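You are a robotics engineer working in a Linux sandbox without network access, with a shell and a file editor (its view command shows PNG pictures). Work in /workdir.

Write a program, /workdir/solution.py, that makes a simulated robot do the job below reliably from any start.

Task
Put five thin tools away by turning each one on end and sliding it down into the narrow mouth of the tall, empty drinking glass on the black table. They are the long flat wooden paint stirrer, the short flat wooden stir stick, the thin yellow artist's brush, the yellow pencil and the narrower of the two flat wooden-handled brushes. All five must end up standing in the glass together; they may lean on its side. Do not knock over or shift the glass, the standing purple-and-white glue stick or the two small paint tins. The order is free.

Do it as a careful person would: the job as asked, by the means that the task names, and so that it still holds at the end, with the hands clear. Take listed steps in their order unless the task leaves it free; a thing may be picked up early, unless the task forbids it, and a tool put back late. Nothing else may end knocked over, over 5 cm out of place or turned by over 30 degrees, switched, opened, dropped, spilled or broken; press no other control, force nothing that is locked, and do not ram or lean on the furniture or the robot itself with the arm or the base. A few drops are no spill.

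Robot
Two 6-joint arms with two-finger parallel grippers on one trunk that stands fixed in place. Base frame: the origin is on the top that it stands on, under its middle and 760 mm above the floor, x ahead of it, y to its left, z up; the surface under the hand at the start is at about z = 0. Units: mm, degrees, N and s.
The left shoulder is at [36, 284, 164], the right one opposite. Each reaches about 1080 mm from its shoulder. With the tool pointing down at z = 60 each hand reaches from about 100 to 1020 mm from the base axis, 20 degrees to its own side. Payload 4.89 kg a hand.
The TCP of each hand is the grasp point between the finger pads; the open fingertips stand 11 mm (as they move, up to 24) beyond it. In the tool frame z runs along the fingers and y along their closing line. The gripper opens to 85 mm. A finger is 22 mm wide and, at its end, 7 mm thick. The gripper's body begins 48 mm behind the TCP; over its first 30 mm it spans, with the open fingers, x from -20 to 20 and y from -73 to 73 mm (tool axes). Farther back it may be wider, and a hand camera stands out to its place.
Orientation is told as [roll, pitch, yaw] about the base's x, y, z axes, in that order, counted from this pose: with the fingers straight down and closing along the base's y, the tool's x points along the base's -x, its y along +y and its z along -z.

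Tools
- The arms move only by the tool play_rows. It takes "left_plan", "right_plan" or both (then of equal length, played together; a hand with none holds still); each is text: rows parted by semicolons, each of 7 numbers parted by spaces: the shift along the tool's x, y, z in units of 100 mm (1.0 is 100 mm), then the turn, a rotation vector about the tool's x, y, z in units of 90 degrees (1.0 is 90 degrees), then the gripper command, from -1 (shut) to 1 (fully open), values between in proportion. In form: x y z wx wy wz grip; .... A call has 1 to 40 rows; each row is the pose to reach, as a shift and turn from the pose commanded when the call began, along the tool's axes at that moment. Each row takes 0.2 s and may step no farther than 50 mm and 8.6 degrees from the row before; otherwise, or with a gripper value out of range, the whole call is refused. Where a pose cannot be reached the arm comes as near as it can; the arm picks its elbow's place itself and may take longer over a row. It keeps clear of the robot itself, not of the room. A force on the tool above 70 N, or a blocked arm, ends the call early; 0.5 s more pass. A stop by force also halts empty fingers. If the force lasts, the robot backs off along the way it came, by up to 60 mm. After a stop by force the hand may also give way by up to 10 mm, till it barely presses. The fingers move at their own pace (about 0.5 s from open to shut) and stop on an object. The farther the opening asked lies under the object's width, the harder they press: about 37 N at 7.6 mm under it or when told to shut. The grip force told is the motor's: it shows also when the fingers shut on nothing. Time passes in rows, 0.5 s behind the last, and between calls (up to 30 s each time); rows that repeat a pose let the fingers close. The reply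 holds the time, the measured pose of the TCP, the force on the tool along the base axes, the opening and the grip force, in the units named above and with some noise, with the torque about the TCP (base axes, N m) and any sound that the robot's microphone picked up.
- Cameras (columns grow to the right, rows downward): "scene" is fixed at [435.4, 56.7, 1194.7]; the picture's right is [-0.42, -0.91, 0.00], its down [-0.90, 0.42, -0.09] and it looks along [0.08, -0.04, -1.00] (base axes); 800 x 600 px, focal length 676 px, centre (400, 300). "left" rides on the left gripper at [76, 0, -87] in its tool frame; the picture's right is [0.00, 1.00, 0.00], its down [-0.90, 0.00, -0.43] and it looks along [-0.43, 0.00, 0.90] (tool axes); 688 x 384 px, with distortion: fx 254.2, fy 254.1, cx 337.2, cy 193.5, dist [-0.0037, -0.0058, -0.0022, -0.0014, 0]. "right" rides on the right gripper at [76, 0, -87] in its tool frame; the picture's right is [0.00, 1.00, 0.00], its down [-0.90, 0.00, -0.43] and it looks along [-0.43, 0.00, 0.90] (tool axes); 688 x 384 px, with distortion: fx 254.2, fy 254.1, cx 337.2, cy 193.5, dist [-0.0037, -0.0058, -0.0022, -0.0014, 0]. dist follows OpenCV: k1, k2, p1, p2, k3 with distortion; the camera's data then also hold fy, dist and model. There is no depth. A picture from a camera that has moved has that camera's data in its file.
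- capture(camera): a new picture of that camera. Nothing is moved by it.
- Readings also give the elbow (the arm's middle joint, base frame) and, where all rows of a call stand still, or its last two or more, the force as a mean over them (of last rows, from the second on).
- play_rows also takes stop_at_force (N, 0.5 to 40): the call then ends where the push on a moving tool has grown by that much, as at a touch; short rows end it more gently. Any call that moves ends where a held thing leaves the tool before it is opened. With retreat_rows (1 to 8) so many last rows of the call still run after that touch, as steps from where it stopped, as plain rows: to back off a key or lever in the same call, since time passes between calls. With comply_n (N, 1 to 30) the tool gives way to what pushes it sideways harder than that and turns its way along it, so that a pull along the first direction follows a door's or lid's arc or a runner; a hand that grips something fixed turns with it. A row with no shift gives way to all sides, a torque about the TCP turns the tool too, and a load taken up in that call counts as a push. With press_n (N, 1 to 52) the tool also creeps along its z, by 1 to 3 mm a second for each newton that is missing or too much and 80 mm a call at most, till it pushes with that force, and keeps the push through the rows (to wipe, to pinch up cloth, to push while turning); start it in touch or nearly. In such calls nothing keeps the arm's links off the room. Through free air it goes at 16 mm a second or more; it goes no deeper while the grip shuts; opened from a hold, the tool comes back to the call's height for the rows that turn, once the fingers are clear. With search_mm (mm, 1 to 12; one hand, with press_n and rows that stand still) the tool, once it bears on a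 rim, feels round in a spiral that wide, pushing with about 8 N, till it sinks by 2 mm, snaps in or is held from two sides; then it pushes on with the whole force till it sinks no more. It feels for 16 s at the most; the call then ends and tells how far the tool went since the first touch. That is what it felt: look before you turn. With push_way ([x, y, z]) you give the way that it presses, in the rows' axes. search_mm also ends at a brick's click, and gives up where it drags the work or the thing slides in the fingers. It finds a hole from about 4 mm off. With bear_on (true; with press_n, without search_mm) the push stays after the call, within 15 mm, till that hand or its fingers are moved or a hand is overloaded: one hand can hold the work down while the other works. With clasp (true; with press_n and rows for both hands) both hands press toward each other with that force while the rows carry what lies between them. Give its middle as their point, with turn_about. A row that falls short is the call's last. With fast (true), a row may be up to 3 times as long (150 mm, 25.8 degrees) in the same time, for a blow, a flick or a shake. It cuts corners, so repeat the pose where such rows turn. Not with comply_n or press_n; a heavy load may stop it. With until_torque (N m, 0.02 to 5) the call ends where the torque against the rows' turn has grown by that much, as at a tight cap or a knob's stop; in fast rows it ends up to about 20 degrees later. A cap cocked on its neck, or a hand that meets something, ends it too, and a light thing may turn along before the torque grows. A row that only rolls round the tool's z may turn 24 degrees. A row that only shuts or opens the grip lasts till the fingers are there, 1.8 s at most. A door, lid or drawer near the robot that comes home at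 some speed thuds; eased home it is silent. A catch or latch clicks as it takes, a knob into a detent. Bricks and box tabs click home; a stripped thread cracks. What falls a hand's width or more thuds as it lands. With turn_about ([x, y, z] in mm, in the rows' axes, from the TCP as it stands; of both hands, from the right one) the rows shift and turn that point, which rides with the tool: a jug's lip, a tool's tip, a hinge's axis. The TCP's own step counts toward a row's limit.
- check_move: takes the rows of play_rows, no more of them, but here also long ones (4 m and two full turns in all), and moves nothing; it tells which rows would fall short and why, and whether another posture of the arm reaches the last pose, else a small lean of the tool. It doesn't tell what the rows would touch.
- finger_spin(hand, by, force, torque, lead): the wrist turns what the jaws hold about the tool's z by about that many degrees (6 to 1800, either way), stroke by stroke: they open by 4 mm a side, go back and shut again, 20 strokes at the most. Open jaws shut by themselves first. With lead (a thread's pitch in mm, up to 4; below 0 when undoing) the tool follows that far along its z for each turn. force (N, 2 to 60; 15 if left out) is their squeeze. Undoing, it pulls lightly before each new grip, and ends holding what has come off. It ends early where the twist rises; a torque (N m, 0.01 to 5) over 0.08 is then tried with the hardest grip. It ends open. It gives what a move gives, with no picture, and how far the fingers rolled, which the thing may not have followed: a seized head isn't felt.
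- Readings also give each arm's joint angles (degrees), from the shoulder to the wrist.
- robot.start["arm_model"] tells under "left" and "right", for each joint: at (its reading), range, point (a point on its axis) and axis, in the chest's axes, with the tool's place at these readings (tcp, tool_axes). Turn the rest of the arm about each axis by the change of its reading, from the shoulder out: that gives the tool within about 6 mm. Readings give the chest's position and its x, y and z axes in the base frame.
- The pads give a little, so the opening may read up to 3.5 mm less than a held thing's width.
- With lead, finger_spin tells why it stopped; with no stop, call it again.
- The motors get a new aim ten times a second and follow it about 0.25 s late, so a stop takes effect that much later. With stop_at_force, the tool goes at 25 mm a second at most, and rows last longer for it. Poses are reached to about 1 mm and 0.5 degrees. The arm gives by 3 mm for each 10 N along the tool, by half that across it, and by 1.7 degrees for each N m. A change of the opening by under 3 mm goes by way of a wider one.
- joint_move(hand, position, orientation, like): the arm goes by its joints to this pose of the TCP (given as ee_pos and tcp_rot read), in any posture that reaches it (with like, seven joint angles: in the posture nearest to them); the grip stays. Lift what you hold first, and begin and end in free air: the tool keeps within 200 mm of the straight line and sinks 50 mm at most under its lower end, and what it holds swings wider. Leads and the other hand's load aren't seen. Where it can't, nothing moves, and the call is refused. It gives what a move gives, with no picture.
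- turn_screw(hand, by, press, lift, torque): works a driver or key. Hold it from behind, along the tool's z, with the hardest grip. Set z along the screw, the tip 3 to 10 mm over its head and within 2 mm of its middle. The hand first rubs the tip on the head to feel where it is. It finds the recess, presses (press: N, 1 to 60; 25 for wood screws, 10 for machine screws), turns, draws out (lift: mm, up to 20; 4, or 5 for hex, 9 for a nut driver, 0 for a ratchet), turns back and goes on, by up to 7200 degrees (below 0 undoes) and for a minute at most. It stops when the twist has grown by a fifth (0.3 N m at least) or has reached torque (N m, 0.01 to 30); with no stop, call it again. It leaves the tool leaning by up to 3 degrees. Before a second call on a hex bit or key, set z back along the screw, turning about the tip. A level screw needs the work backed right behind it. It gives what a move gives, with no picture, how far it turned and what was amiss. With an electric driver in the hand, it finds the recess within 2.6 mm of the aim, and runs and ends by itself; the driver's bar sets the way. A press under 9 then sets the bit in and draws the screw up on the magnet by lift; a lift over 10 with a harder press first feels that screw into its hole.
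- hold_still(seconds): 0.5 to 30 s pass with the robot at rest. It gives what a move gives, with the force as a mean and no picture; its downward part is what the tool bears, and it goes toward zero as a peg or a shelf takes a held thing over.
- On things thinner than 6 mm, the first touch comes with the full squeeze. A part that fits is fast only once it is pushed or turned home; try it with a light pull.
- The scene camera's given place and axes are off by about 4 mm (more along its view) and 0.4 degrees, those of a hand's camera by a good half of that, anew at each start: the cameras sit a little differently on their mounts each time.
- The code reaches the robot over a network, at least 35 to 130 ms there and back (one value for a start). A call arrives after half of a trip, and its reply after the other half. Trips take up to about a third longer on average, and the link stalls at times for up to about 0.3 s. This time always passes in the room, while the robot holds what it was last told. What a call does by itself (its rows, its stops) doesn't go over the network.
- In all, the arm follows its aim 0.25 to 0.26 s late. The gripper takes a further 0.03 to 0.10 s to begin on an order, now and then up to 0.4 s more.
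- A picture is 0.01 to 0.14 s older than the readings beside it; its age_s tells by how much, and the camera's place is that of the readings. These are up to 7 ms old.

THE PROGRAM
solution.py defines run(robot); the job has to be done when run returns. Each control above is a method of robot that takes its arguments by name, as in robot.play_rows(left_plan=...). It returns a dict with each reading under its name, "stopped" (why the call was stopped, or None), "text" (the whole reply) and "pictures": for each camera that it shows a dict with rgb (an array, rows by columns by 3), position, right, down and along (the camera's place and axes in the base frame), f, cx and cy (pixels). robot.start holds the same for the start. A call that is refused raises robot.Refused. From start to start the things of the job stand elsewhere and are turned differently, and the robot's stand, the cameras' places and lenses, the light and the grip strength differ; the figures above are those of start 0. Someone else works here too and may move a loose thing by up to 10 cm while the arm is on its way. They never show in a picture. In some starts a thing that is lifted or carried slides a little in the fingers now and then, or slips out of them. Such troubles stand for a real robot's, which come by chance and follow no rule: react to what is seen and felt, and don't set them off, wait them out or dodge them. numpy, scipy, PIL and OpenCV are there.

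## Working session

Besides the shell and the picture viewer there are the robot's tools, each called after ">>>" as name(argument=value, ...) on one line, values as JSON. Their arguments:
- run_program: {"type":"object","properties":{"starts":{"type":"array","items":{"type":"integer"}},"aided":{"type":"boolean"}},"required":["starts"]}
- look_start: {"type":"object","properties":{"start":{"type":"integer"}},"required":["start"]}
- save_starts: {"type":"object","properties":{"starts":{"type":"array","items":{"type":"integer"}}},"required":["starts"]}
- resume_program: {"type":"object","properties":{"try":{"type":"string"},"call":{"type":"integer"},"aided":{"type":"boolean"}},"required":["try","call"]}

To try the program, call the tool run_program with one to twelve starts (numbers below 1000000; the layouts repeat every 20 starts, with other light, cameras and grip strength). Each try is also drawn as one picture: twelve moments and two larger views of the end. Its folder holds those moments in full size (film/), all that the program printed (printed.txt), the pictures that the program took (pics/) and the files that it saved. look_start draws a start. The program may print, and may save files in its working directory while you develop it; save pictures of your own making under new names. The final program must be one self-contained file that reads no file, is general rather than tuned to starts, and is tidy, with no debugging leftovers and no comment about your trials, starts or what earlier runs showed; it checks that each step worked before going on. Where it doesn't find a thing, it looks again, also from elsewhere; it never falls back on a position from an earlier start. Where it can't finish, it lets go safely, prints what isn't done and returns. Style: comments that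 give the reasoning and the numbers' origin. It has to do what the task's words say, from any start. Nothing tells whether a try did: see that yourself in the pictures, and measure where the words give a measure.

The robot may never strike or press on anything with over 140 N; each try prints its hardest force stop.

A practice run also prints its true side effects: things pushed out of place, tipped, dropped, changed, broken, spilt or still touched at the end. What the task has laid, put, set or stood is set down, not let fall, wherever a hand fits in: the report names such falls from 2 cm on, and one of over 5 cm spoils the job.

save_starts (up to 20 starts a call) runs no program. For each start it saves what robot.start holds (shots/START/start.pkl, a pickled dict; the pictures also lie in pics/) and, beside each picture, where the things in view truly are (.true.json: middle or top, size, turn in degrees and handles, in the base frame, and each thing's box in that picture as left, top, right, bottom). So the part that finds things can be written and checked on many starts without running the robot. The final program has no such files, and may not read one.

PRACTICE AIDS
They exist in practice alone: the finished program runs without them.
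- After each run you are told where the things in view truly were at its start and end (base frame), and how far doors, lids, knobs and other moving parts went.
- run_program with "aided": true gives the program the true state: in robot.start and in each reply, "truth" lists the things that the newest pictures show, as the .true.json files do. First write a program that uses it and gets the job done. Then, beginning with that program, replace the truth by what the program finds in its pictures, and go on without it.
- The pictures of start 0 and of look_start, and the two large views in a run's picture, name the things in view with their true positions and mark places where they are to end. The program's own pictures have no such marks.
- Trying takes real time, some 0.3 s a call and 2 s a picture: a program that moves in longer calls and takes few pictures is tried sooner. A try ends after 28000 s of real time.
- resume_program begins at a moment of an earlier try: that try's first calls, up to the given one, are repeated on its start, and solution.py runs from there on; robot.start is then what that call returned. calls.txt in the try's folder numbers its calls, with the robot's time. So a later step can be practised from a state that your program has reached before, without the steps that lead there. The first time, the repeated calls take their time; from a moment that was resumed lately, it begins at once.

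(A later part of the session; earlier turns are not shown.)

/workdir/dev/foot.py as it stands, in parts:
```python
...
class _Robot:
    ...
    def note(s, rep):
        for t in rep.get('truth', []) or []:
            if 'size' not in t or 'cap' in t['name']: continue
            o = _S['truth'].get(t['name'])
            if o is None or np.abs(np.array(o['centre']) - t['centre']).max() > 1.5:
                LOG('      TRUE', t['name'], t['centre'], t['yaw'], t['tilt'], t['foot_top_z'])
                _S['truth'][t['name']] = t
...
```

```bash
cd /workdir; grep -v "   \. " runs/005_start0/log.txt | cut -c1-230
```

```text
   0.0       TRUE wooden paint paddle [500.0, 230.0, 74.0] -90.0 0 [72.0, 76.0]
   0.0       TRUE tall glass [580.0, 120.0, 75.0] -90.0 0 [0.0, 150.0]
   0.0       TRUE round display stand [604.0, -166.0, 34.0] -90.0 0 [0.0, 68.0]
   0.0       TRUE yellow artist brush [375.0, -164.0, 42.0] 0.0 26 [-1.0, 86.0]
   0.0       TRUE pencil [683.0, 106.0, 4.0] 48.0 0 [0.0, 8.0]
   0.0       TRUE narrow chip brush [382.0, -188.0, 46.0] -6.0 26 [-1.0, 94.0]
   0.0       TRUE wooden stir stick [830.0, 50.0, 73.0] -90.0 0 [72.0, 74.0]
   0.0       TRUE glue stick [1026.0, 227.0, 49.0] -99.0 0 [0.0, 97.0]
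   0.0       TRUE brown jar lid [661.0, -140.0, 185.0] -89.0 0 [178.0, 192.0]
   5.7       TRUE wide chip brush [386.0, -232.0, 43.0] -10.0 29 [-6.0, 92.0]
   5.7       TRUE clear mixing tub [543.0, -167.0, 94.0] -90.0 0 [61.0, 127.0]
  10.7       TRUE pearl paint bottle [586.0, -268.0, 107.0] -86.0 0 [61.0, 153.0]
  14.1       TRUE base paint jar [661.0, -140.0, 125.0] -89.0 0 [61.0, 189.0]
  21.7       TRUE gold glitter paint bottle [565.0, -57.0, 107.0] -93.0 0 [61.0, 153.0]
  21.7       TRUE silver glitter paint bottle [589.0, -88.0, 107.0] -76.0 0 [61.0, 153.0]
  31.5       TRUE old picture on canvas [365.0, 485.0, 9.0] -90.0 0 [0.0, 17.0]
  31.5       TRUE rinsing jar [500.0, -630.0, 58.0] -90.0 0 [0.0, 115.0]
  34.3       TRUE small enamel tin [500.0, 230.0, 36.0] -90.0 0 [0.0, 72.0]
  34.3       TRUE gold paint cup [585.0, 370.0, 22.0] -90.0 0 [0.0, 45.0]
  34.3       TRUE silver paint cup [585.0, 470.0, 22.0] -90.0 0 [0.0, 45.0]
  34.3       TRUE glitter paint cup [685.0, 400.0, 22.0] -90.0 0 [0.0, 45.0]
  34.3       TRUE pearl paint cup [585.0, 570.0, 22.0] -90.0 0 [0.0, 45.0]
  34.3       TRUE glue cup [685.0, 520.0, 22.0] -90.0 0 [0.0, 45.0]
  42.7       TRUE small enamel tin [830.0, 50.0, 36.0] -90.0 0 [0.0, 72.0]
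  42.7       TRUE small enamel tin [500.0, 230.0, 36.0] -90.0 0 [0.0, 72.0]
  42.7       TRUE small enamel tin [830.0, 50.0, 36.0] -90.0 0 [0.0, 72.0]
  42.7       TRUE small enamel tin [500.0, 230.0, 36.0] -90.0 0 [0.0, 72.0]
  47.3       TRUE small enamel tin [830.0, 50.0, 36.0] -90.0 0 [0.0, 72.0]
  51.9       TRUE small enamel tin [500.0, 230.0, 36.0] -90.0 0 [0.0, 72.0]
  66.9 calibrated 1319 [ 0.31  0.62  2.62  0.86 -0.23 -0.11] [ 1.01 -2.08 -0.81  1.4  -0.52 -0.1 ]
  66.9 round {'stand': [array([ 606., -164.])], 'cup': [array([586., 368.]), array([686., 398.]), array([586., 470.]), array([686., 520.]), array([586., 566.])], 'tin': [array([830.,  50.]), array([500., 230.])], 'glue': [array([1
  79.9       TRUE small enamel tin [830.0, 50.0, 36.0] -90.0 0 [0.0, 72.0]
  79.9       TRUE small enamel tin [500.0, 230.0, 36.0] -90.0 0 [0.0, 72.0]
  79.9       TRUE small enamel tin [830.0, 50.0, 36.0] -90.0 0 [0.0, 72.0]
  79.9 glass [578.62 121.01] [0.37 0.28 0.34]
  79.9 spot stir stick 0.69 False mid [830.   50.1  72.7] yaw -90.2 tilt 0.5  || true [830.0, 50.0, 73.0] -90.0 0
  79.9 spot narrow brush 0.45 False mid [ 381.8 -187.9   48.5] yaw -5.6 tilt 25.5  || true [382.0, -188.0, 46.0] -6.0 26
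  79.9 wide 0.44 mid [ 386.1 -232.5   44.9] yaw -9.9 tilt 23.0 [-0.03  0.9   0.43]
  79.9 spot artist's brush 0.56 False mid [ 375.  -163.7   42.2] yaw 0.5 tilt 28.4  || true [375.0, -164.0, 42.0] 0.0 26
  79.9 spot pencil 0.61 False mid [683.2 106.5   3.7] yaw 48.5 tilt 0.6  || true [683.0, 106.0, 4.0] 48.0 0
  79.9 spot paint stirrer 0.62 False mid [500.  230.1  73.8] yaw 90.1 tilt 0.2  || true [500.0, 230.0, 74.0] -90.0 0
  79.9 ===== stir stick
 106.8 close stir stick 0.69 mid [830.2  50.   72.6] yaw -89.9 tilt 0.1  || true [830.0, 50.0, 73.0] -90.0 0
 106.8 grasp True False 62 154.0 10 6 cover 9.1 drop 4.4 (np.float64(24.38164497782489), np.float64(51.80350066586941))
 111.3 last look 0.3 0.3 [-0.21 -0.01  0.    0.23 -0.01  0.  ]
 111.3 final lie mid [830.1  50.   72.6] yaw 90.1 tilt -0.2  || true [830.0, 50.0, 73.0] -90.0 0
 120.0 down False [-0.55  0.35  0.44] [ 0.4  0.5 -1. ]
 121.5 shut 18.1 18.0 [0.5 0.  0.1]
 122.7       TRUE wooden stir stick [830.0, 51.0, 124.0] -90.0 0 [123.0, 125.0]
 122.7 way in 0.0 ab [[13.   -0.  ]
 [21.98 -0.  ]] drop 5.2 az -30
 130.4       TRUE wooden stir stick [604.0, 106.0, 248.0] 155.0 86 [173.0, 323.0]
 130.4       TRUE small enamel tin [500.0, 230.0, 36.0] -90.0 0 [0.0, 72.0]
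 136.5 in hand 0.43 [0.32, 0.58] [-0.86 -0.73  0.81 -0.86 -0.27  0.56] mid [603.5 105.4 247.3] yaw -26.2 tilt 86.3  || true [604.0, 106.0, 248.0] 155.0 86
 136.5 glass seen [ 0.38 -4.55] [0.16]
 136.5 way in 0.0 ab [[13.   -0.  ]
 [21.98 -0.  ]] drop 4.4 az -30
 138.0       TRUE wooden stir stick [603.0, 108.0, 237.0] 154.0 86 [162.0, 312.0]
 148.2       TRUE wooden stir stick [595.0, 113.0, 104.0] 147.0 86 [29.0, 179.0]
 150.6       TRUE wooden stir stick [596.0, 111.0, 94.0] 154.0 86 [19.0, 169.0]
 150.6 inserted False [ 0.67 -1.3   4.62] [ 0.4  0.  -0.1] mid [595.1 110.9  93.4] yaw -26.7 tilt 86.1  || true [596.0, 111.0, 94.0] 154.0 86
 152.0       TRUE wooden stir stick [598.0, 110.0, 89.0] 154.0 85 [14.0, 164.0]
 160.1 glass after [0.61 0.48] [0.21 0.14 0.43]
 160.1 standing stir stick 0.58 0.39 mid [597.6 110.   88.6] yaw -30.8 tilt 84.2  || true [598.0, 110.0, 89.0] 154.0 85
 160.1 ===== narrow brush
 174.7 calibrated [-0.01  0.54  2.42  1.01 -0.22 -0.08] [ 0.96 -2.13 -0.82  1.41 -0.5  -0.07]
 174.7 close narrow brush 0.44 mid [ 382.  -188.    47.3] yaw -5.7 tilt 24.9  || true [382.0, -188.0, 46.0] -6.0 26
 174.7 close wide brush 0.39 mid [ 386.6 -232.5   45.6] yaw -9.6 tilt 22.9
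 174.7 close artist's brush 0.54 mid [ 375.2 -163.9   41.8] yaw 0.3 tilt 27.9  || true [375.0, -164.0, 42.0] 0.0 26
 174.7 grasp False True 90 98 3.5 2 cover 22.0 drop 63.0 (np.float64(1.2982357384936698), np.float64(28.433454168743452))
 184.4 last look 0.35 0.32 [ 3.08 -0.54  1.47  3.06 -0.76  1.48]
 184.4 final lie mid [ 381.9 -188.2   48. ] yaw -5.6 tilt 25.1  || true [382.0, -188.0, 46.0] -6.0 26
 193.1       TRUE yellow artist brush [375.0, -162.0, 42.0] -1.0 26 [-1.0, 86.0]
 193.1 down False [-0.24  0.04 -0.37] [-0.2 -0.5  0.6]
 194.6 shut 18.1 16.32 [-0.6 -1.1 -0.2]
 195.8       TRUE narrow chip brush [370.0, -184.0, 94.0] -6.0 26 [46.0, 141.0]
 195.8 lay down mid [346.  -12.    2.8] yaw 74.2 tilt 0.0  || true [370.0, -184.0, 94.0] -6.0 26
 202.3       TRUE narrow chip brush [347.0, -14.0, 46.0] 74.0 9 [37.0, 54.0]
 203.6       TRUE narrow chip brush [346.0, -13.0, 16.0] 74.0 9 [7.0, 24.0]
 206.0       TRUE narrow chip brush [346.0, -13.0, 7.0] 74.0 9 [-2.0, 15.0]
 206.0 laid True [0.68 0.11 4.83] [0.  0.5 1.3]
 208.4       TRUE narrow chip brush [346.0, -13.0, 5.0] 74.0 1 [0.0, 10.0]
 209.7       TRUE yellow artist brush [373.0, -162.0, 42.0] -1.0 26 [-1.0, 85.0]
 215.5 close narrow brush 0.41 mid [347.2 -10.9   4.7] yaw 74.4 tilt 0.1  || true [346.0, -13.0, 5.0] 74.0 1
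 215.5 grasp True True 76 161 2.3 6 cover 18.1 drop 0.0 (np.float64(110.24362702503159), np.float64(23.793752309497854))
 219.0 last look 0.4 0.38 [-0.55  1.39  0.    1.23  0.88 -0.  ]
 219.0 final lie mid [347.  -11.2   4.9] yaw 74.0 tilt -0.1  || true [346.0, -13.0, 5.0] 74.0 1
 228.4 down True [-0.29 -1.05 -1.15] [0.1 0.3 0.5]
 231.1 shut 32.0 31.0 [0.1 0.2 3.7]
 232.3       TRUE narrow chip brush [347.0, -13.0, 54.0] 74.0 1 [49.0, 59.0]
 232.3 way in 0.0 ab [[ 4.    0.  ]
 [13.97 -0.  ]] drop 0.0 az -30
 240.1       TRUE narrow chip brush [596.0, 111.0, 283.0] -25.0 86 [186.0, 381.0]
 246.2 in hand 0.32 [0.3, 0.34] [ 0.57 -0.66  3.08  0.56  0.04  0.79] mid [596.3 110.9 285.3] yaw -24.3 tilt 85.3  || true [596.0, 111.0, 283.0] -25.0 86
 246.2 in hand 0.31 [0.33, 0.29] [-1.43 -0.44  1.05 -1.43 -0.7   1.98] mid [596.4 110.5 283.3] yaw -27.2 tilt 86.3  || true [596.0, 111.0, 283.0] -25.0 86
 246.2 in hand 0.34 [0.33, 0.35] [ 1.88 -1.01  2.65  1.87  0.8   1.04] mid [596.5 111.  286.6] yaw -19.9 tilt 85.5  || true [596.0, 111.0, 283.0] -25.0 86
 246.2 glass seen [ 0.51 -3.94] [0.18]
 246.2 way in 0.4 ab [[ 4.    0.  ]
 [13.97 -0.  ]] drop 1.3 az -30
 249.4       TRUE narrow chip brush [600.0, 110.0, 268.0] -39.0 87 [171.0, 366.0]
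 250.4       TRUE narrow chip brush [598.0, 109.0, 268.0] -39.0 87 [171.0, 365.0]
 260.1       TRUE narrow chip brush [590.0, 115.0, 118.0] -39.0 87 [21.0, 215.0]
 262.5       TRUE narrow chip brush [588.0, 116.0, 111.0] -39.0 87 [14.0, 208.0]
 262.5 inserted True [0.14 0.6  3.63] [ 0.2 -0.6  0.3] mid [588.5 116.  114.4] yaw -30.2 tilt 85.7  || true [588.0, 116.0, 111.0] -39.0 87
 264.0       TRUE narrow chip brush [593.0, 113.0, 111.0] -32.0 83 [14.0, 208.0]
 273.2 glass after [0.47 0.22] [0.26 0.12 0.42]
 273.2 standing stir stick 0.25 0.22 mid [597.2 109.8  85.8] yaw -69.4 tilt 84.1  || true [598.0, 110.0, 89.0] 154.0 85
 273.2 standing narrow brush 0.44 0.26 mid [593.5 112.8 110.1] yaw -35.4 tilt 82.8  || true [593.0, 113.0, 111.0] -32.0 83
 273.2 ===== artist's brush
 290.1 close artist's brush 0.53 mid [ 372.6 -161.9   40.5] yaw -0.8 tilt 26.9  || true [373.0, -162.0, 42.0] -1.0 26
 290.1 grasp True True 76 170 3.5 6 cover 12.0 drop 0.0 (np.float64(3.459035339324359), np.float64(16.144023911075013))
 294.7 last look 0.55 0.49 [ 1.24 -0.03  0.63  1.24  0.4   0.63]
 294.7 final lie mid [ 373.  -161.7   41. ] yaw -0.6 tilt 27.2  || true [373.0, -162.0, 42.0] -1.0 26
 296.1       TRUE wide chip brush [384.0, -233.0, 43.0] -10.0 29 [-6.0, 91.0]
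 299.1       TRUE yellow artist brush [370.0, -162.0, 41.0] -1.0 25 [-1.0, 83.0]
 299.1 down False [ 1.81 -0.34  0.59] [0.  0.3 0.4]
 300.9 shut 9.2 8.226280732054072 [ 1.   0.3 -1.1]
 302.2       TRUE yellow artist brush [357.0, -161.0, 87.0] -1.0 25 [46.0, 129.0]
 302.2 way in 0.0 ab [[ -4.   -13.  ]
 [  0.99 -20.98]] drop 0.0 az -30
 308.2       TRUE yellow artist brush [568.0, 91.0, 317.0] -71.0 86 [227.0, 407.0]
 314.0 in hand 0.55 [0.58, 0.51] [-3.81  0.61  4.36 -3.89 -1.12 -0.91] mid [567.4  90.1 317.2] yaw -74.8 tilt 84.7  || true [568.0, 91.0, 317.0] -71.0 86
 314.0 glass seen [ 2.19 -3.7 ] [0.17]
 314.0 way in 0.0 ab [[ -4.   -13.  ]
 [  0.99 -20.98]] drop 0.0 az -30
 315.6       TRUE yellow artist brush [570.0, 91.0, 307.0] -81.0 87 [217.0, 397.0]
 328.2       TRUE yellow artist brush [569.0, 106.0, 112.0] -80.0 87 [23.0, 202.0]
 330.9       TRUE yellow artist brush [569.0, 105.0, 104.0] -77.0 87 [14.0, 194.0]
 330.9 inserted True [-0.   -0.59  0.36] [-0.7 -0.8  0.1] mid [569.1 104.8 104.1] yaw -86.4 tilt 85.9  || true [569.0, 105.0, 104.0] -77.0 87
 332.4       TRUE yellow artist brush [578.0, 102.0, 103.0] -45.0 81 [14.0, 192.0]
 341.9 glass after [0.43 0.33] [0.24 0.11 0.39]
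 341.9 standing stir stick 0.26 0.21 mid [590.  103.9  88. ] yaw -118.3 tilt 77.7  || true [598.0, 110.0, 89.0] 154.0 85
 341.9 standing narrow brush 0.37 0.36 mid [593.5 112.5 111.2] yaw -34.7 tilt 83.7  || true [593.0, 113.0, 111.0] -32.0 83
 341.9 standing artist's brush 0.56 0.18 mid [577.3 101.9 101.9] yaw -45.3 tilt 81.2  || true [578.0, 102.0, 103.0] -45.0 81
 341.9 ===== pencil
 353.1       TRUE small enamel tin [830.0, 50.0, 36.0] -90.0 0 [0.0, 72.0]
 353.1       TRUE small enamel tin [500.0, 230.0, 36.0] -90.0 0 [0.0, 72.0]
 353.1       TRUE small enamel tin [830.0, 50.0, 36.0] -90.0 0 [0.0, 72.0]
 356.6 close pencil 0.53 mid [682.3 105.6   5.5] yaw 47.9 tilt 2.4  || true [683.0, 106.0, 4.0] 48.0 0
 356.6 grasp True True 76 162 3.4 6 cover 11.6 drop 0.0 (np.float64(84.07007644468317), np.float64(22.46813779923336))
 358.8       TRUE small enamel tin [500.0, 230.0, 36.0] -90.0 0 [0.0, 72.0]
 359.8       TRUE small enamel tin [830.0, 50.0, 36.0] -90.0 0 [0.0, 72.0]
 359.8       TRUE small enamel tin [500.0, 230.0, 36.0] -90.0 0 [0.0, 72.0]
 359.8       TRUE small enamel tin [830.0, 50.0, 36.0] -90.0 0 [0.0, 72.0]
 359.8       TRUE small enamel tin [500.0, 230.0, 36.0] -90.0 0 [0.0, 72.0]
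 359.8 last look 0.51 0.3 [ 3.28  1.46 -0.    2.51  2.15 -0.  ]
 359.8 final lie mid [683.  105.2   5. ] yaw 48.3 tilt 2.7  || true [683.0, 106.0, 4.0] 48.0 0
 361.3       TRUE small enamel tin [830.0, 50.0, 36.0] -90.0 0 [0.0, 72.0]
 361.3       TRUE small enamel tin [500.0, 230.0, 36.0] -90.0 0 [0.0, 72.0]
 364.8       TRUE small enamel tin [830.0, 50.0, 36.0] -90.0 0 [0.0, 72.0]
 364.8       TRUE small enamel tin [500.0, 230.0, 36.0] -90.0 0 [0.0, 72.0]
 364.8 down True [ 0.33 -0.16 -0.45] [0.7 0.6 0.5]
 365.9       TRUE small enamel tin [830.0, 50.0, 36.0] -90.0 0 [0.0, 72.0]
 365.9       TRUE small enamel tin [500.0, 230.0, 36.0] -90.0 0 [0.0, 72.0]
 367.3       TRUE small enamel tin [830.0, 50.0, 36.0] -90.0 0 [0.0, 72.0]
 367.3       TRUE small enamel tin [500.0, 230.0, 36.0] -90.0 0 [0.0, 72.0]
 367.3 shut 7.2 7.8 [-0.4  0.2  0.9]
 368.5       TRUE pencil [684.0, 105.0, 55.0] 48.0 1 [51.0, 59.0]
 368.5       TRUE small enamel tin [830.0, 50.0, 36.0] -90.0 0 [0.0, 72.0]
 368.5       TRUE small enamel tin [500.0, 230.0, 36.0] -90.0 0 [0.0, 72.0]
 368.5 way in 0.0 ab [[-4.   14.  ]
 [ 0.99 20.99]] drop 0.0 az -30
 376.4       TRUE pencil [598.0, 142.0, 317.0] 25.0 87 [231.0, 403.0]
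 382.4 in hand 0.5 [0.54, 0.37] [-0.28 -1.91  0.33 -0.28 -0.99 -0.73] mid [598.1 141.3 316.1] yaw 22.3 tilt 85.8  || true [598.0, 142.0, 317.0] 25.0 87
 382.4 glass seen [ 1.98 -3.93] [0.17]
 382.4 way in 0.0 ab [[-4.   14.  ]
 [ 0.99 20.99]] drop 0.0 az -30
 384.0       TRUE pencil [599.0, 145.0, 307.0] 27.0 88 [220.0, 393.0]
 385.1       TRUE pencil [600.0, 143.0, 305.0] 27.0 88 [219.0, 392.0]
 386.1       TRUE pencil [599.0, 143.0, 307.0] 31.0 88 [220.0, 393.0]
 396.6       TRUE pencil [587.0, 137.0, 111.0] 28.0 88 [25.0, 197.0]
 399.5       TRUE pencil [588.0, 138.0, 100.0] 29.0 88 [14.0, 186.0]
 399.5 inserted False [ 1.07  1.   -0.81] [-0.6 -0.7 -0.8] mid [588.  138.2  99. ] yaw 23.2 tilt 86.6  || true [588.0, 138.0, 100.0] 29.0 88
 400.9       TRUE pencil [595.0, 133.0, 100.0] -13.0 82 [14.0, 185.0]
 410.4 glass after [1.09 0.83] [0.16 0.08 0.39]
 410.4 standing stir stick 0.27 0.24 mid [591.  107.2  96.1] yaw -125.0 tilt 76.5  || true [598.0, 110.0, 89.0] 154.0 85
 410.4 standing narrow brush 0.35 0.32 mid [590.5 114.4 112.4] yaw -30.2 tilt 82.8  || true [593.0, 113.0, 111.0] -32.0 83
 410.4 standing artist's brush 0.54 0.54 mid [577.5 101.9 101.8] yaw -45.5 tilt 81.4  || true [578.0, 102.0, 103.0] -45.0 81
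 410.4 standing pencil 0.5 0.16 mid [594.4 133.2  94.4] yaw -16.6 tilt 81.0  || true [595.0, 133.0, 100.0] -13.0 82
 410.4 ===== paint stirrer
 427.2 close paint stirrer 0.64 mid [500.2 230.2  74.2] yaw 90.1 tilt 0.0  || true [500.0, 230.0, 74.0] -90.0 0
 427.2 grasp True True 62 242 6 6 cover 13.0 drop 0.0 (np.float64(36.864043424219865), np.float64(50.854915165392484))
 431.0 last look 0.64 0.64 [-0.08  0.15  0.   -0.01  0.15  0.  ]
 431.0 final lie mid [500.1 230.2  74.5] yaw 90.1 tilt 0.1  || true [500.0, 230.0, 74.0] -90.0 0
 436.9 down False [-1.02 -0.72 -0.43] [-0.2 -0.4 -0.2]
 438.3 shut 26.1 26.0 [0.3 0.1 0. ]
 439.5       TRUE wooden paint paddle [499.0, 230.0, 124.0] -90.0 0 [121.0, 126.0]
 439.5 way in 0.0 ab [[-12.   0.]
 [-17.  -0.]] drop 0.0 az -30
 446.8       TRUE wooden paint paddle [558.0, 134.0, 358.0] -21.0 92 [233.0, 483.0]
 452.9 in hand 0.46 [0.42, 0.51] [-1.69  1.66 -1.58 -1.74 -0.28  2.64] mid [557.2 134.3 356.3] yaw 152.6 tilt 86.9  || true [558.0, 134.0, 358.0] -21.0 92
 452.9 glass seen [ 1.48 -4.09] [0.15]
 452.9 way in 0.0 ab [[-12.   0.]
 [-17.  -0.]] drop 0.0 az -30
 454.5       TRUE wooden paint paddle [560.0, 134.0, 347.0] 3.0 91 [222.0, 472.0]
 455.5       TRUE wooden paint paddle [559.0, 132.0, 347.0] -26.0 91 [222.0, 472.0]
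 465.0       TRUE wooden paint paddle [564.0, 130.0, 151.0] -23.0 91 [26.0, 276.0]
 467.9       TRUE wooden paint paddle [564.0, 129.0, 139.0] -24.0 91 [14.0, 264.0]
 467.9 inserted True [-1.31 -0.24 -1.31] [-0.3  0.7  0.5] mid [563.3 129.  137.6] yaw 148.3 tilt 88.0  || true [564.0, 129.0, 139.0] -24.0 91
 469.3       TRUE wooden paint paddle [565.0, 126.0, 139.0] 80.0 90 [14.0, 264.0]
 470.6       TRUE wooden paint paddle [580.0, 107.0, 137.0] 125.0 79 [13.0, 260.0]
 478.6 glass after [0.4 0.1] [0.17 0.08 0.35]
 478.6 standing stir stick 0.26 0.22 mid [586.6 108.3  94.4] yaw -136.6 tilt 76.6  || true [598.0, 110.0, 89.0] 154.0 85
 478.6 standing narrow brush 0.28 0.21 mid [586.4 118.7 113.8] yaw -40.2 tilt 77.4  || true [593.0, 113.0, 111.0] -32.0 83
 478.6 standing artist's brush 0.23 0.18 mid [581.1 104.   99.9] yaw -66.6 tilt 79.0  || true [578.0, 102.0, 103.0] -45.0 81
 478.6 standing pencil 0.4 0.38 mid [593.1 133.7  96.5] yaw -19.4 tilt 82.1  || true [595.0, 133.0, 100.0] -13.0 82
 478.6 standing paint stirrer 0.53 0.13 mid [580.  105.9 135.9] yaw -58.0 tilt 77.8  || true [580.0, 107.0, 137.0] 125.0 79
 491.0 real 1022.3436603546143 cpu 47.291503321
```

View /workdir/runs/005_start0/film.png

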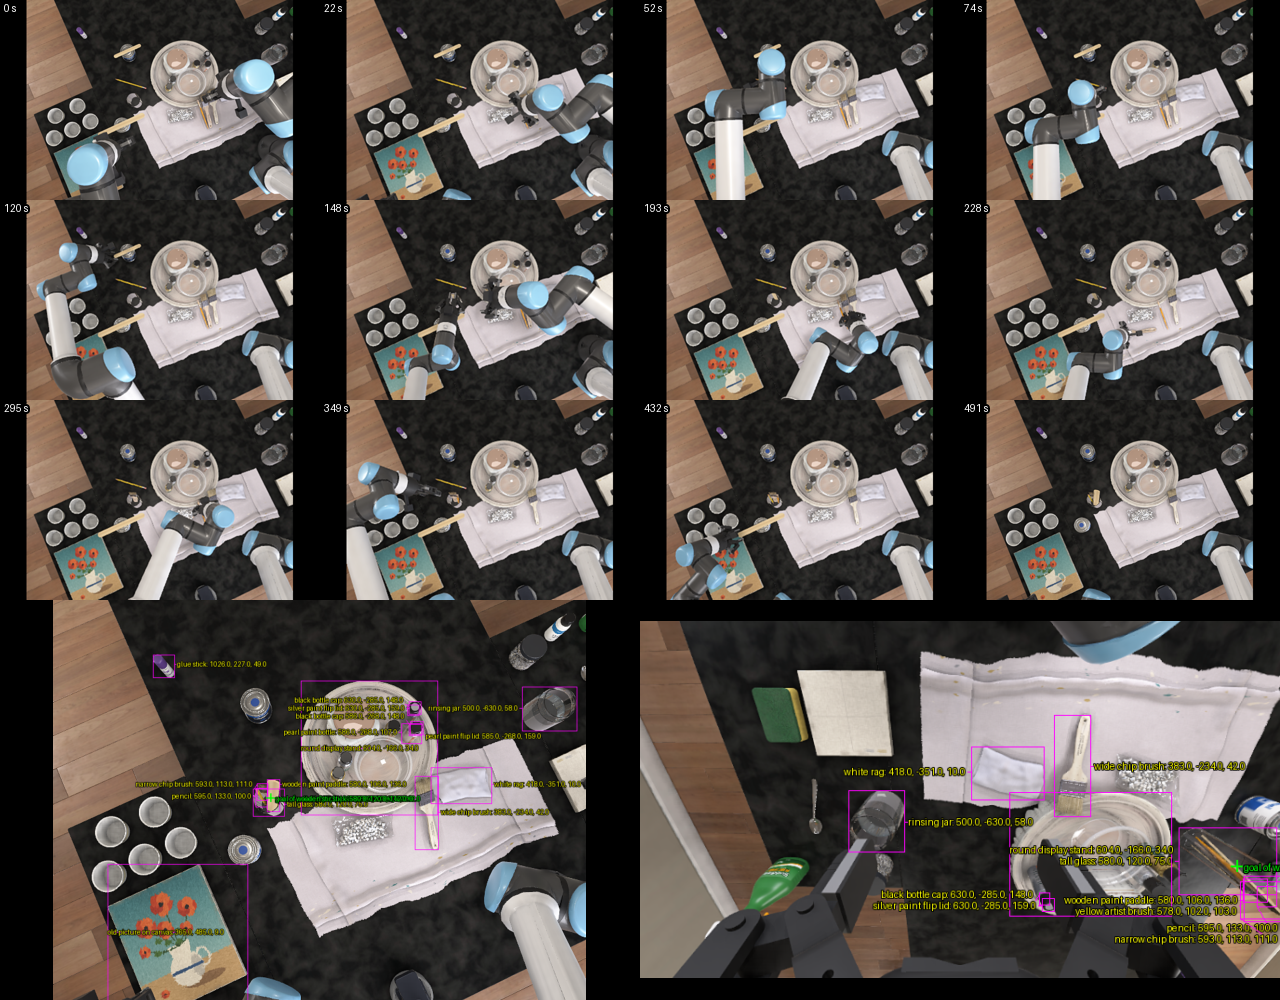

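```bash
cd /workdir && sed -i "s/if 'size' not in t or 'cap' in t\['name'\]: continue/if 'size' not in t or 'cap' in t['name']: continue\n            if 'tin' in t['name']: t = dict(t, name='tin' + str(int(t['centre'][0] > 650)))/" dev/foot.py && cat > lg.sh <<'E'
#!/bin/bash
# lg.sh run : short log
awk '!($1+0<70 && /TRUE/)' /workdir/runs/$1/log.txt | grep -v "   \. \|enamel\|^ \[\|calibrated\|round {" | sed 's/np.float64//g; s/\(\.[0-9][0-9]\)[0-9]*/\1/g' | cut -c1-200
E
chmod +x lg.sh; ./lg.sh 005_start1 | grep -v TRUE | awk '$1>70 && $1<330'; tail -1 runs/005_start1/log.txt; awk '$1>293 && $1<303' runs/005_start0/log.txt | cut -c1-200; ls runs/005_start1 | tr '\n' ' '
```

```text
  79.0 glass [583.57  86.6 ] [0.29 0.32 0.43]
  79.0 spot stir stick 0.69 False mid [830.1  50.2  73.5] yaw -90.2 tilt 0.4  || true [830.0, 50.0, 73.0] -90.0 0
  79.0 spot narrow brush 0.45 False mid [ 382.  -188.    48.3] yaw -5.6 tilt 25.5  || true [382.0, -188.0, 46.0] -6.0 26
  79.0 wide 0.44 mid [ 386.3 -232.9   44.6] yaw -10.0 tilt 22.6 [-0.03  0.89  0.45]
  79.0 spot artist's brush 0.55 False mid [ 375.4 -163.7   42.1] yaw 0.6 tilt 28.2  || true [375.0, -164.0, 42.0] 0.0 26
  79.0 spot pencil 0.6 False mid [707.8 258.1   6. ] yaw -158.9 tilt -0.9  || true [707.0, 258.0, 4.0] -159.0 0
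  79.0 spot paint stirrer 0.62 False mid [500.1 229.8  74.2] yaw 90.1 tilt 0.2  || true [500.0, 230.0, 74.0] -90.0 0
  79.0 ===== stir stick
 106.0 close stir stick 0.68 mid [829.5  50.1  73.5] yaw -89.9 tilt 0.3  || true [830.0, 50.0, 73.0] -90.0 0
 106.0 grasp True False 62 154.0 10 6 cover 9.1 drop 4.4 ((24.53), (52.49))
 110.4 last look 0.34 0.32 [ 0.15  0.09 -0.    0.51  0.09 -0.  ]
 110.4 final lie mid [829.6  50.2  73.5] yaw 90.0 tilt -0.3  || true [830.0, 50.0, 73.0] -90.0 0
 117.9 down False [ 0.3   1.07 -0.21] [0.1 0.2 0.7]
 119.3 shut 17.9 18.0 [-0.5 -0.3  0.2]
 120.5 way in 0.0 ab [[13.   -0.  ]
 133.9 in hand 0.4 [0.33, 0.51] [-0.83 -1.69  0.2  -0.85  0.57 -0.47] mid [608.5  70.7 251.1] yaw -15.7 tilt 85.9  || true [608.0, 70.0, 251.0] 163.0 86
 133.9 glass seen [-0.65 -2.27] [0.28]
 133.9 way in 0.0 ab [[13.   -0.  ]
 144.2 inserted False [ 0.02 -1.59  3.13] [-1.1  0.6  0.5] mid [599.1  76.3  92. ] yaw -27.5 tilt 86.3  || true [599.0, 76.0, 93.0] 150.0 86
 153.4 glass after [-1.94  1.07] [0.32 0.2  0.38]
 153.4 standing stir stick 0.5 0.38 mid [600.7  75.2  89.5] yaw -30.4 tilt 84.9  || true [601.0, 75.0, 89.0] 151.0 86
 153.4 ===== narrow brush
 166.8 close narrow brush 0.43 mid [ 381.6 -188.1   48.7] yaw -5.7 tilt 25.1  || true [382.0, -188.0, 46.0] -6.0 26
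 166.8 close wide brush 0.44 mid [ 385.6 -232.2   46.2] yaw -9.6 tilt 23.2
 166.8 close artist's brush 0.55 mid [ 374.7 -163.6   43.2] yaw 0.4 tilt 27.4  || true [375.0, -164.0, 42.0] 0.0 26
 166.8 grasp False False 75 117.0 3.5 2 cover 22.8 drop 43.3 ((1.66), (26.80))
 185.8 last look 0.37 0.35 [-0.61  0.17 -0.3  -0.64 -0.11 -0.28]
 185.8 final lie mid [ 381.4 -188.1   48.9] yaw 174.4 tilt -25.1  || true [382.0, -188.0, 46.0] -6.0 26
 194.1 down False [-0.29  0.32  0.44] [-0.3 -0.2  0.2]
 195.5 shut 17.6 16.37 [ 0.5 -0.1  0.7]
 196.7 lay down mid [328.  -12.    2.8] yaw -106.0 tilt 0.0  || true [372.0, -184.0, 93.0] -5.0 27
 207.4 laid True [-0.05 -0.02  7.09] [-0.8 -0.7  0.6]
 224.0 close narrow brush 0.4 mid [328.1 -11.4   5.2] yaw 74.6 tilt -0.1  || true [328.0, -13.0, 5.0] 75.0 1
 224.0 grasp True True 76 161 2.3 6 cover 18.1 drop 0.0 ((126.15), (23.79))
 227.6 last look 0.31 0.27 [-1.    1.55  0.    1.03  0.98 -0.  ]
 227.6 final lie mid [328.1 -10.8   5.3] yaw 74.4 tilt -0.2  || true [328.0, -13.0, 5.0] 75.0 1
 236.1 down False [ 0.51 -0.19 -1.05] [-1.   0.3  1.6]
 237.9 shut 32.1 31.0 [-1.1  0.6  5.9]
 239.1 way in 0.0 ab [[ 4.    0.  ]
 252.3 in hand 0.3 [0.27, 0.33] [-1.23 -0.1   0.49 -1.26 -0.43  3.57] mid [603.2  73.6 283.3] yaw -28.1 tilt 86.5  || true [603.0, 74.0, 282.0] -28.0 86
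 252.3 in hand 0.3 [0.27, 0.33] [-1.21 -0.17  0.52 -1.24 -0.37  3.53] mid [603.2  73.6 283.3] yaw -27.5 tilt 86.5  || true [603.0, 74.0, 282.0] -28.0 86
 252.3 in hand 0.3 [0.27, 0.32] [-1.26 -0.32  0.6  -1.28 -0.14  3.65] mid [603.1  73.7 283.3] yaw -25.6 tilt 86.5  || true [603.0, 74.0, 282.0] -28.0 86
 252.3 SETBACK it is not seen in the fingers
 258.5 lay down mid [346.   24.    2.8] yaw -107.2 tilt -0.0  || true [603.0, 74.0, 282.0] -28.0 86
 271.0 laid True [-0.69 -0.28  0.3 ] [ 0.3 -0.5  2.1]
 274.6 ===== narrow brush
 281.6 close narrow brush 0.42 mid [346.8  23.3   5.6] yaw -107.4 tilt -1.1  || true [346.0, 26.0, 5.0] -107.0 1
 281.6 grasp True True 76 161 2.3 6 cover 18.1 drop 0.0 ((97.16), (23.79))
 284.9 last look 0.37 0.22 [-2.25 -0.9   0.   -2.12 -0.94  0.  ]
 284.9 final lie mid [345.1  23.4   7.5] yaw -107.2 tilt -1.9  || true [346.0, 26.0, 5.0] -107.0 1
 293.3 down False [-0.69 -0.15 -0.47] [ 0.5  0.4 -0.8]
 294.7 shut 32.0 31.0 [0.  0.6 0.3]
 295.9 way in 0.1 ab [[ 4.    0.  ]
 311.1 in hand 0.29 [0.29, 0.29] [-2.66  1.09 -5.51 -2.8  -0.32  1.72] mid [606.4  71.6 283.4] yaw -37.7 tilt 87.8  || true [607.0, 71.0, 284.0] -38.0 87
 311.1 in hand 0.31 [0.33, 0.27] [-4.68  0.54 -5.49 -4.75  0.23 -0.07] mid [607.   71.2 281.4] yaw -29.5 tilt 87.3  || true [607.0, 71.0, 284.0] -38.0 87
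 311.1 in hand 0.31 [0.34, 0.27] [-4.7   0.52 -5.56 -4.78  0.24  0.01] mid [607.   71.2 281.3] yaw -29.2 tilt 87.3  || true [607.0, 71.0, 284.0] -38.0 87
 311.1 SETBACK it is not seen in the fingers
 317.4 lay down mid [328.   24.    2.8] yaw -88.5 tilt -0.0  || true [607.0, 71.0, 284.0] -38.0 87
 328.9 laid True [ 1.08 -0.71  3.02] [ 0.5 -1.1  0.6]
 774.7 real 1908.8483600616455 cpu 66.097038096
 293.7    . 130 l swing<travel<take 11 [409.3, -163.5, 130.1] [0.5, -12.5, -0.5] 20.4 [-0.4, 0.2, -0.9] 
 294.7    . 131 l line<take 2 [419.7, -162.2, 114.0] [0.2, -13.0, -0.9] 20.4 [0.4, 0.2, 0.5] 
 294.7 last look 0.55 0.49 [ 1.24 -0.03  0.63  1.24  0.4   0.63]
 294.7 final lie mid [ 373.  -161.7   41. ] yaw -0.6 tilt 27.2  || true [373.0, -162.0, 42.0] -1.0 26
 296.1    . 133 l line<take 2 [424.2, -162.8, 105.5] [0.3, -13.0, -0.4] 20.4 [-0.4, 0.4, -0.2] 
 296.1       TRUE wide chip brush [384.0, -233.0, 43.0] -10.0 29 [-6.0, 91.0]
 299.1    . 134 l feel<take 12 [430.9, -162.7, 96.6] [0.0, -13.4, -0.4] 20.4 [0.0, 0.3, 0.4] 
 299.1       TRUE yellow artist brush [370.0, -162.0, 41.0] -1.0 25 [-1.0, 83.0]
 299.1 down False [ 1.81 -0.34  0.59] [0.  0.3 0.4]
 300.9    . 135 l grip<take 3 [430.9, -162.7, 96.5] [0.0, -13.4, -0.4] 9.2 [1.0, 0.3, -1.1] 
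 300.9 shut 9.2 8.226280732054072 [ 1.   0.3 -1.1]
 302.2    . 136 l line<take 3 [419.2, -162.0, 143.4] [0.1, -13.4, -0.4] 9.2 [-0.9, 0.1, 0.8] 
 302.2       TRUE yellow artist brush [357.0, -161.0, 87.0] -1.0 25 [46.0, 129.0]
 302.2 way in 0.0 ab [[ -4.   -13.  ]
003_survey.pkl 005_survey.pkl 007_survey.pkl 009_survey.pkl 011_survey.pkl 014_survey.pkl 016_survey.pkl 018_survey.pkl 020_survey.pkl 022_survey.pkl 024_survey.pkl 026_survey.pkl 028_survey.pkl 030_find_glass.pkl 032_find_glass.pkl 034_find_glass.pkl 036_examine.pkl 038_examine.pkl 041_take.pkl 050_measure_hold.pkl 051_measure_hold.pkl 059_look_into_glass.pkl 061_look_into_glass.pkl 063_look_into_glass.pkl 066_examine.pkl 068_examine.pkl 072_take.pkl 089_examine.pkl 091_examine.pkl 094_take.pkl 105_measure_hold.pkl 106_measure_hold.pkl 115_examine.pkl 117_examine.pkl 120_take.pkl 131_measure_hold.pkl 132_measure_hold.pkl 141_examine.pkl 143_examine.pkl 146_take.pkl 157_measure_hold.pkl 158_measure_hold.pkl 167_examine.pkl 169_examine.pkl 172_take.pkl 183_measure_hold.pkl 184_measure_hold.pkl 193_look_into_glass.pkl 195_look_into_glass.pkl 197_look_into_glass.pkl 200_examine.pkl 202_examine.pkl 205_take.pkl 217_measure_hold.pkl 218_measure_hold.pkl 226_look_into_glass.pkl 228_look_into_glass.pkl 230_look_into_glass.pkl 233_examine.pkl 235_examine.pkl 238_take.pkl 249_measure_hold.pkl 250_measure_hold.pkl 260_look_into_glass.pkl 262_look_into_glass.pkl 264_look_into_glass.pkl 267_examine.pkl 269_examine.pkl 272_take.pkl 284_measure_hold.pkl 285_measure_hold.pkl 294_examine.pkl 296_examine.pkl 299_take.pkl 311_measure_hold.pkl 312_measure_hold.pkl 321_examine.pkl 323_examine.pkl 326_take.pkl 338_measure_hold.pkl 339_measure_hold.pkl calls.txt film film.png log.txt pics printed.txt solution.py 
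```

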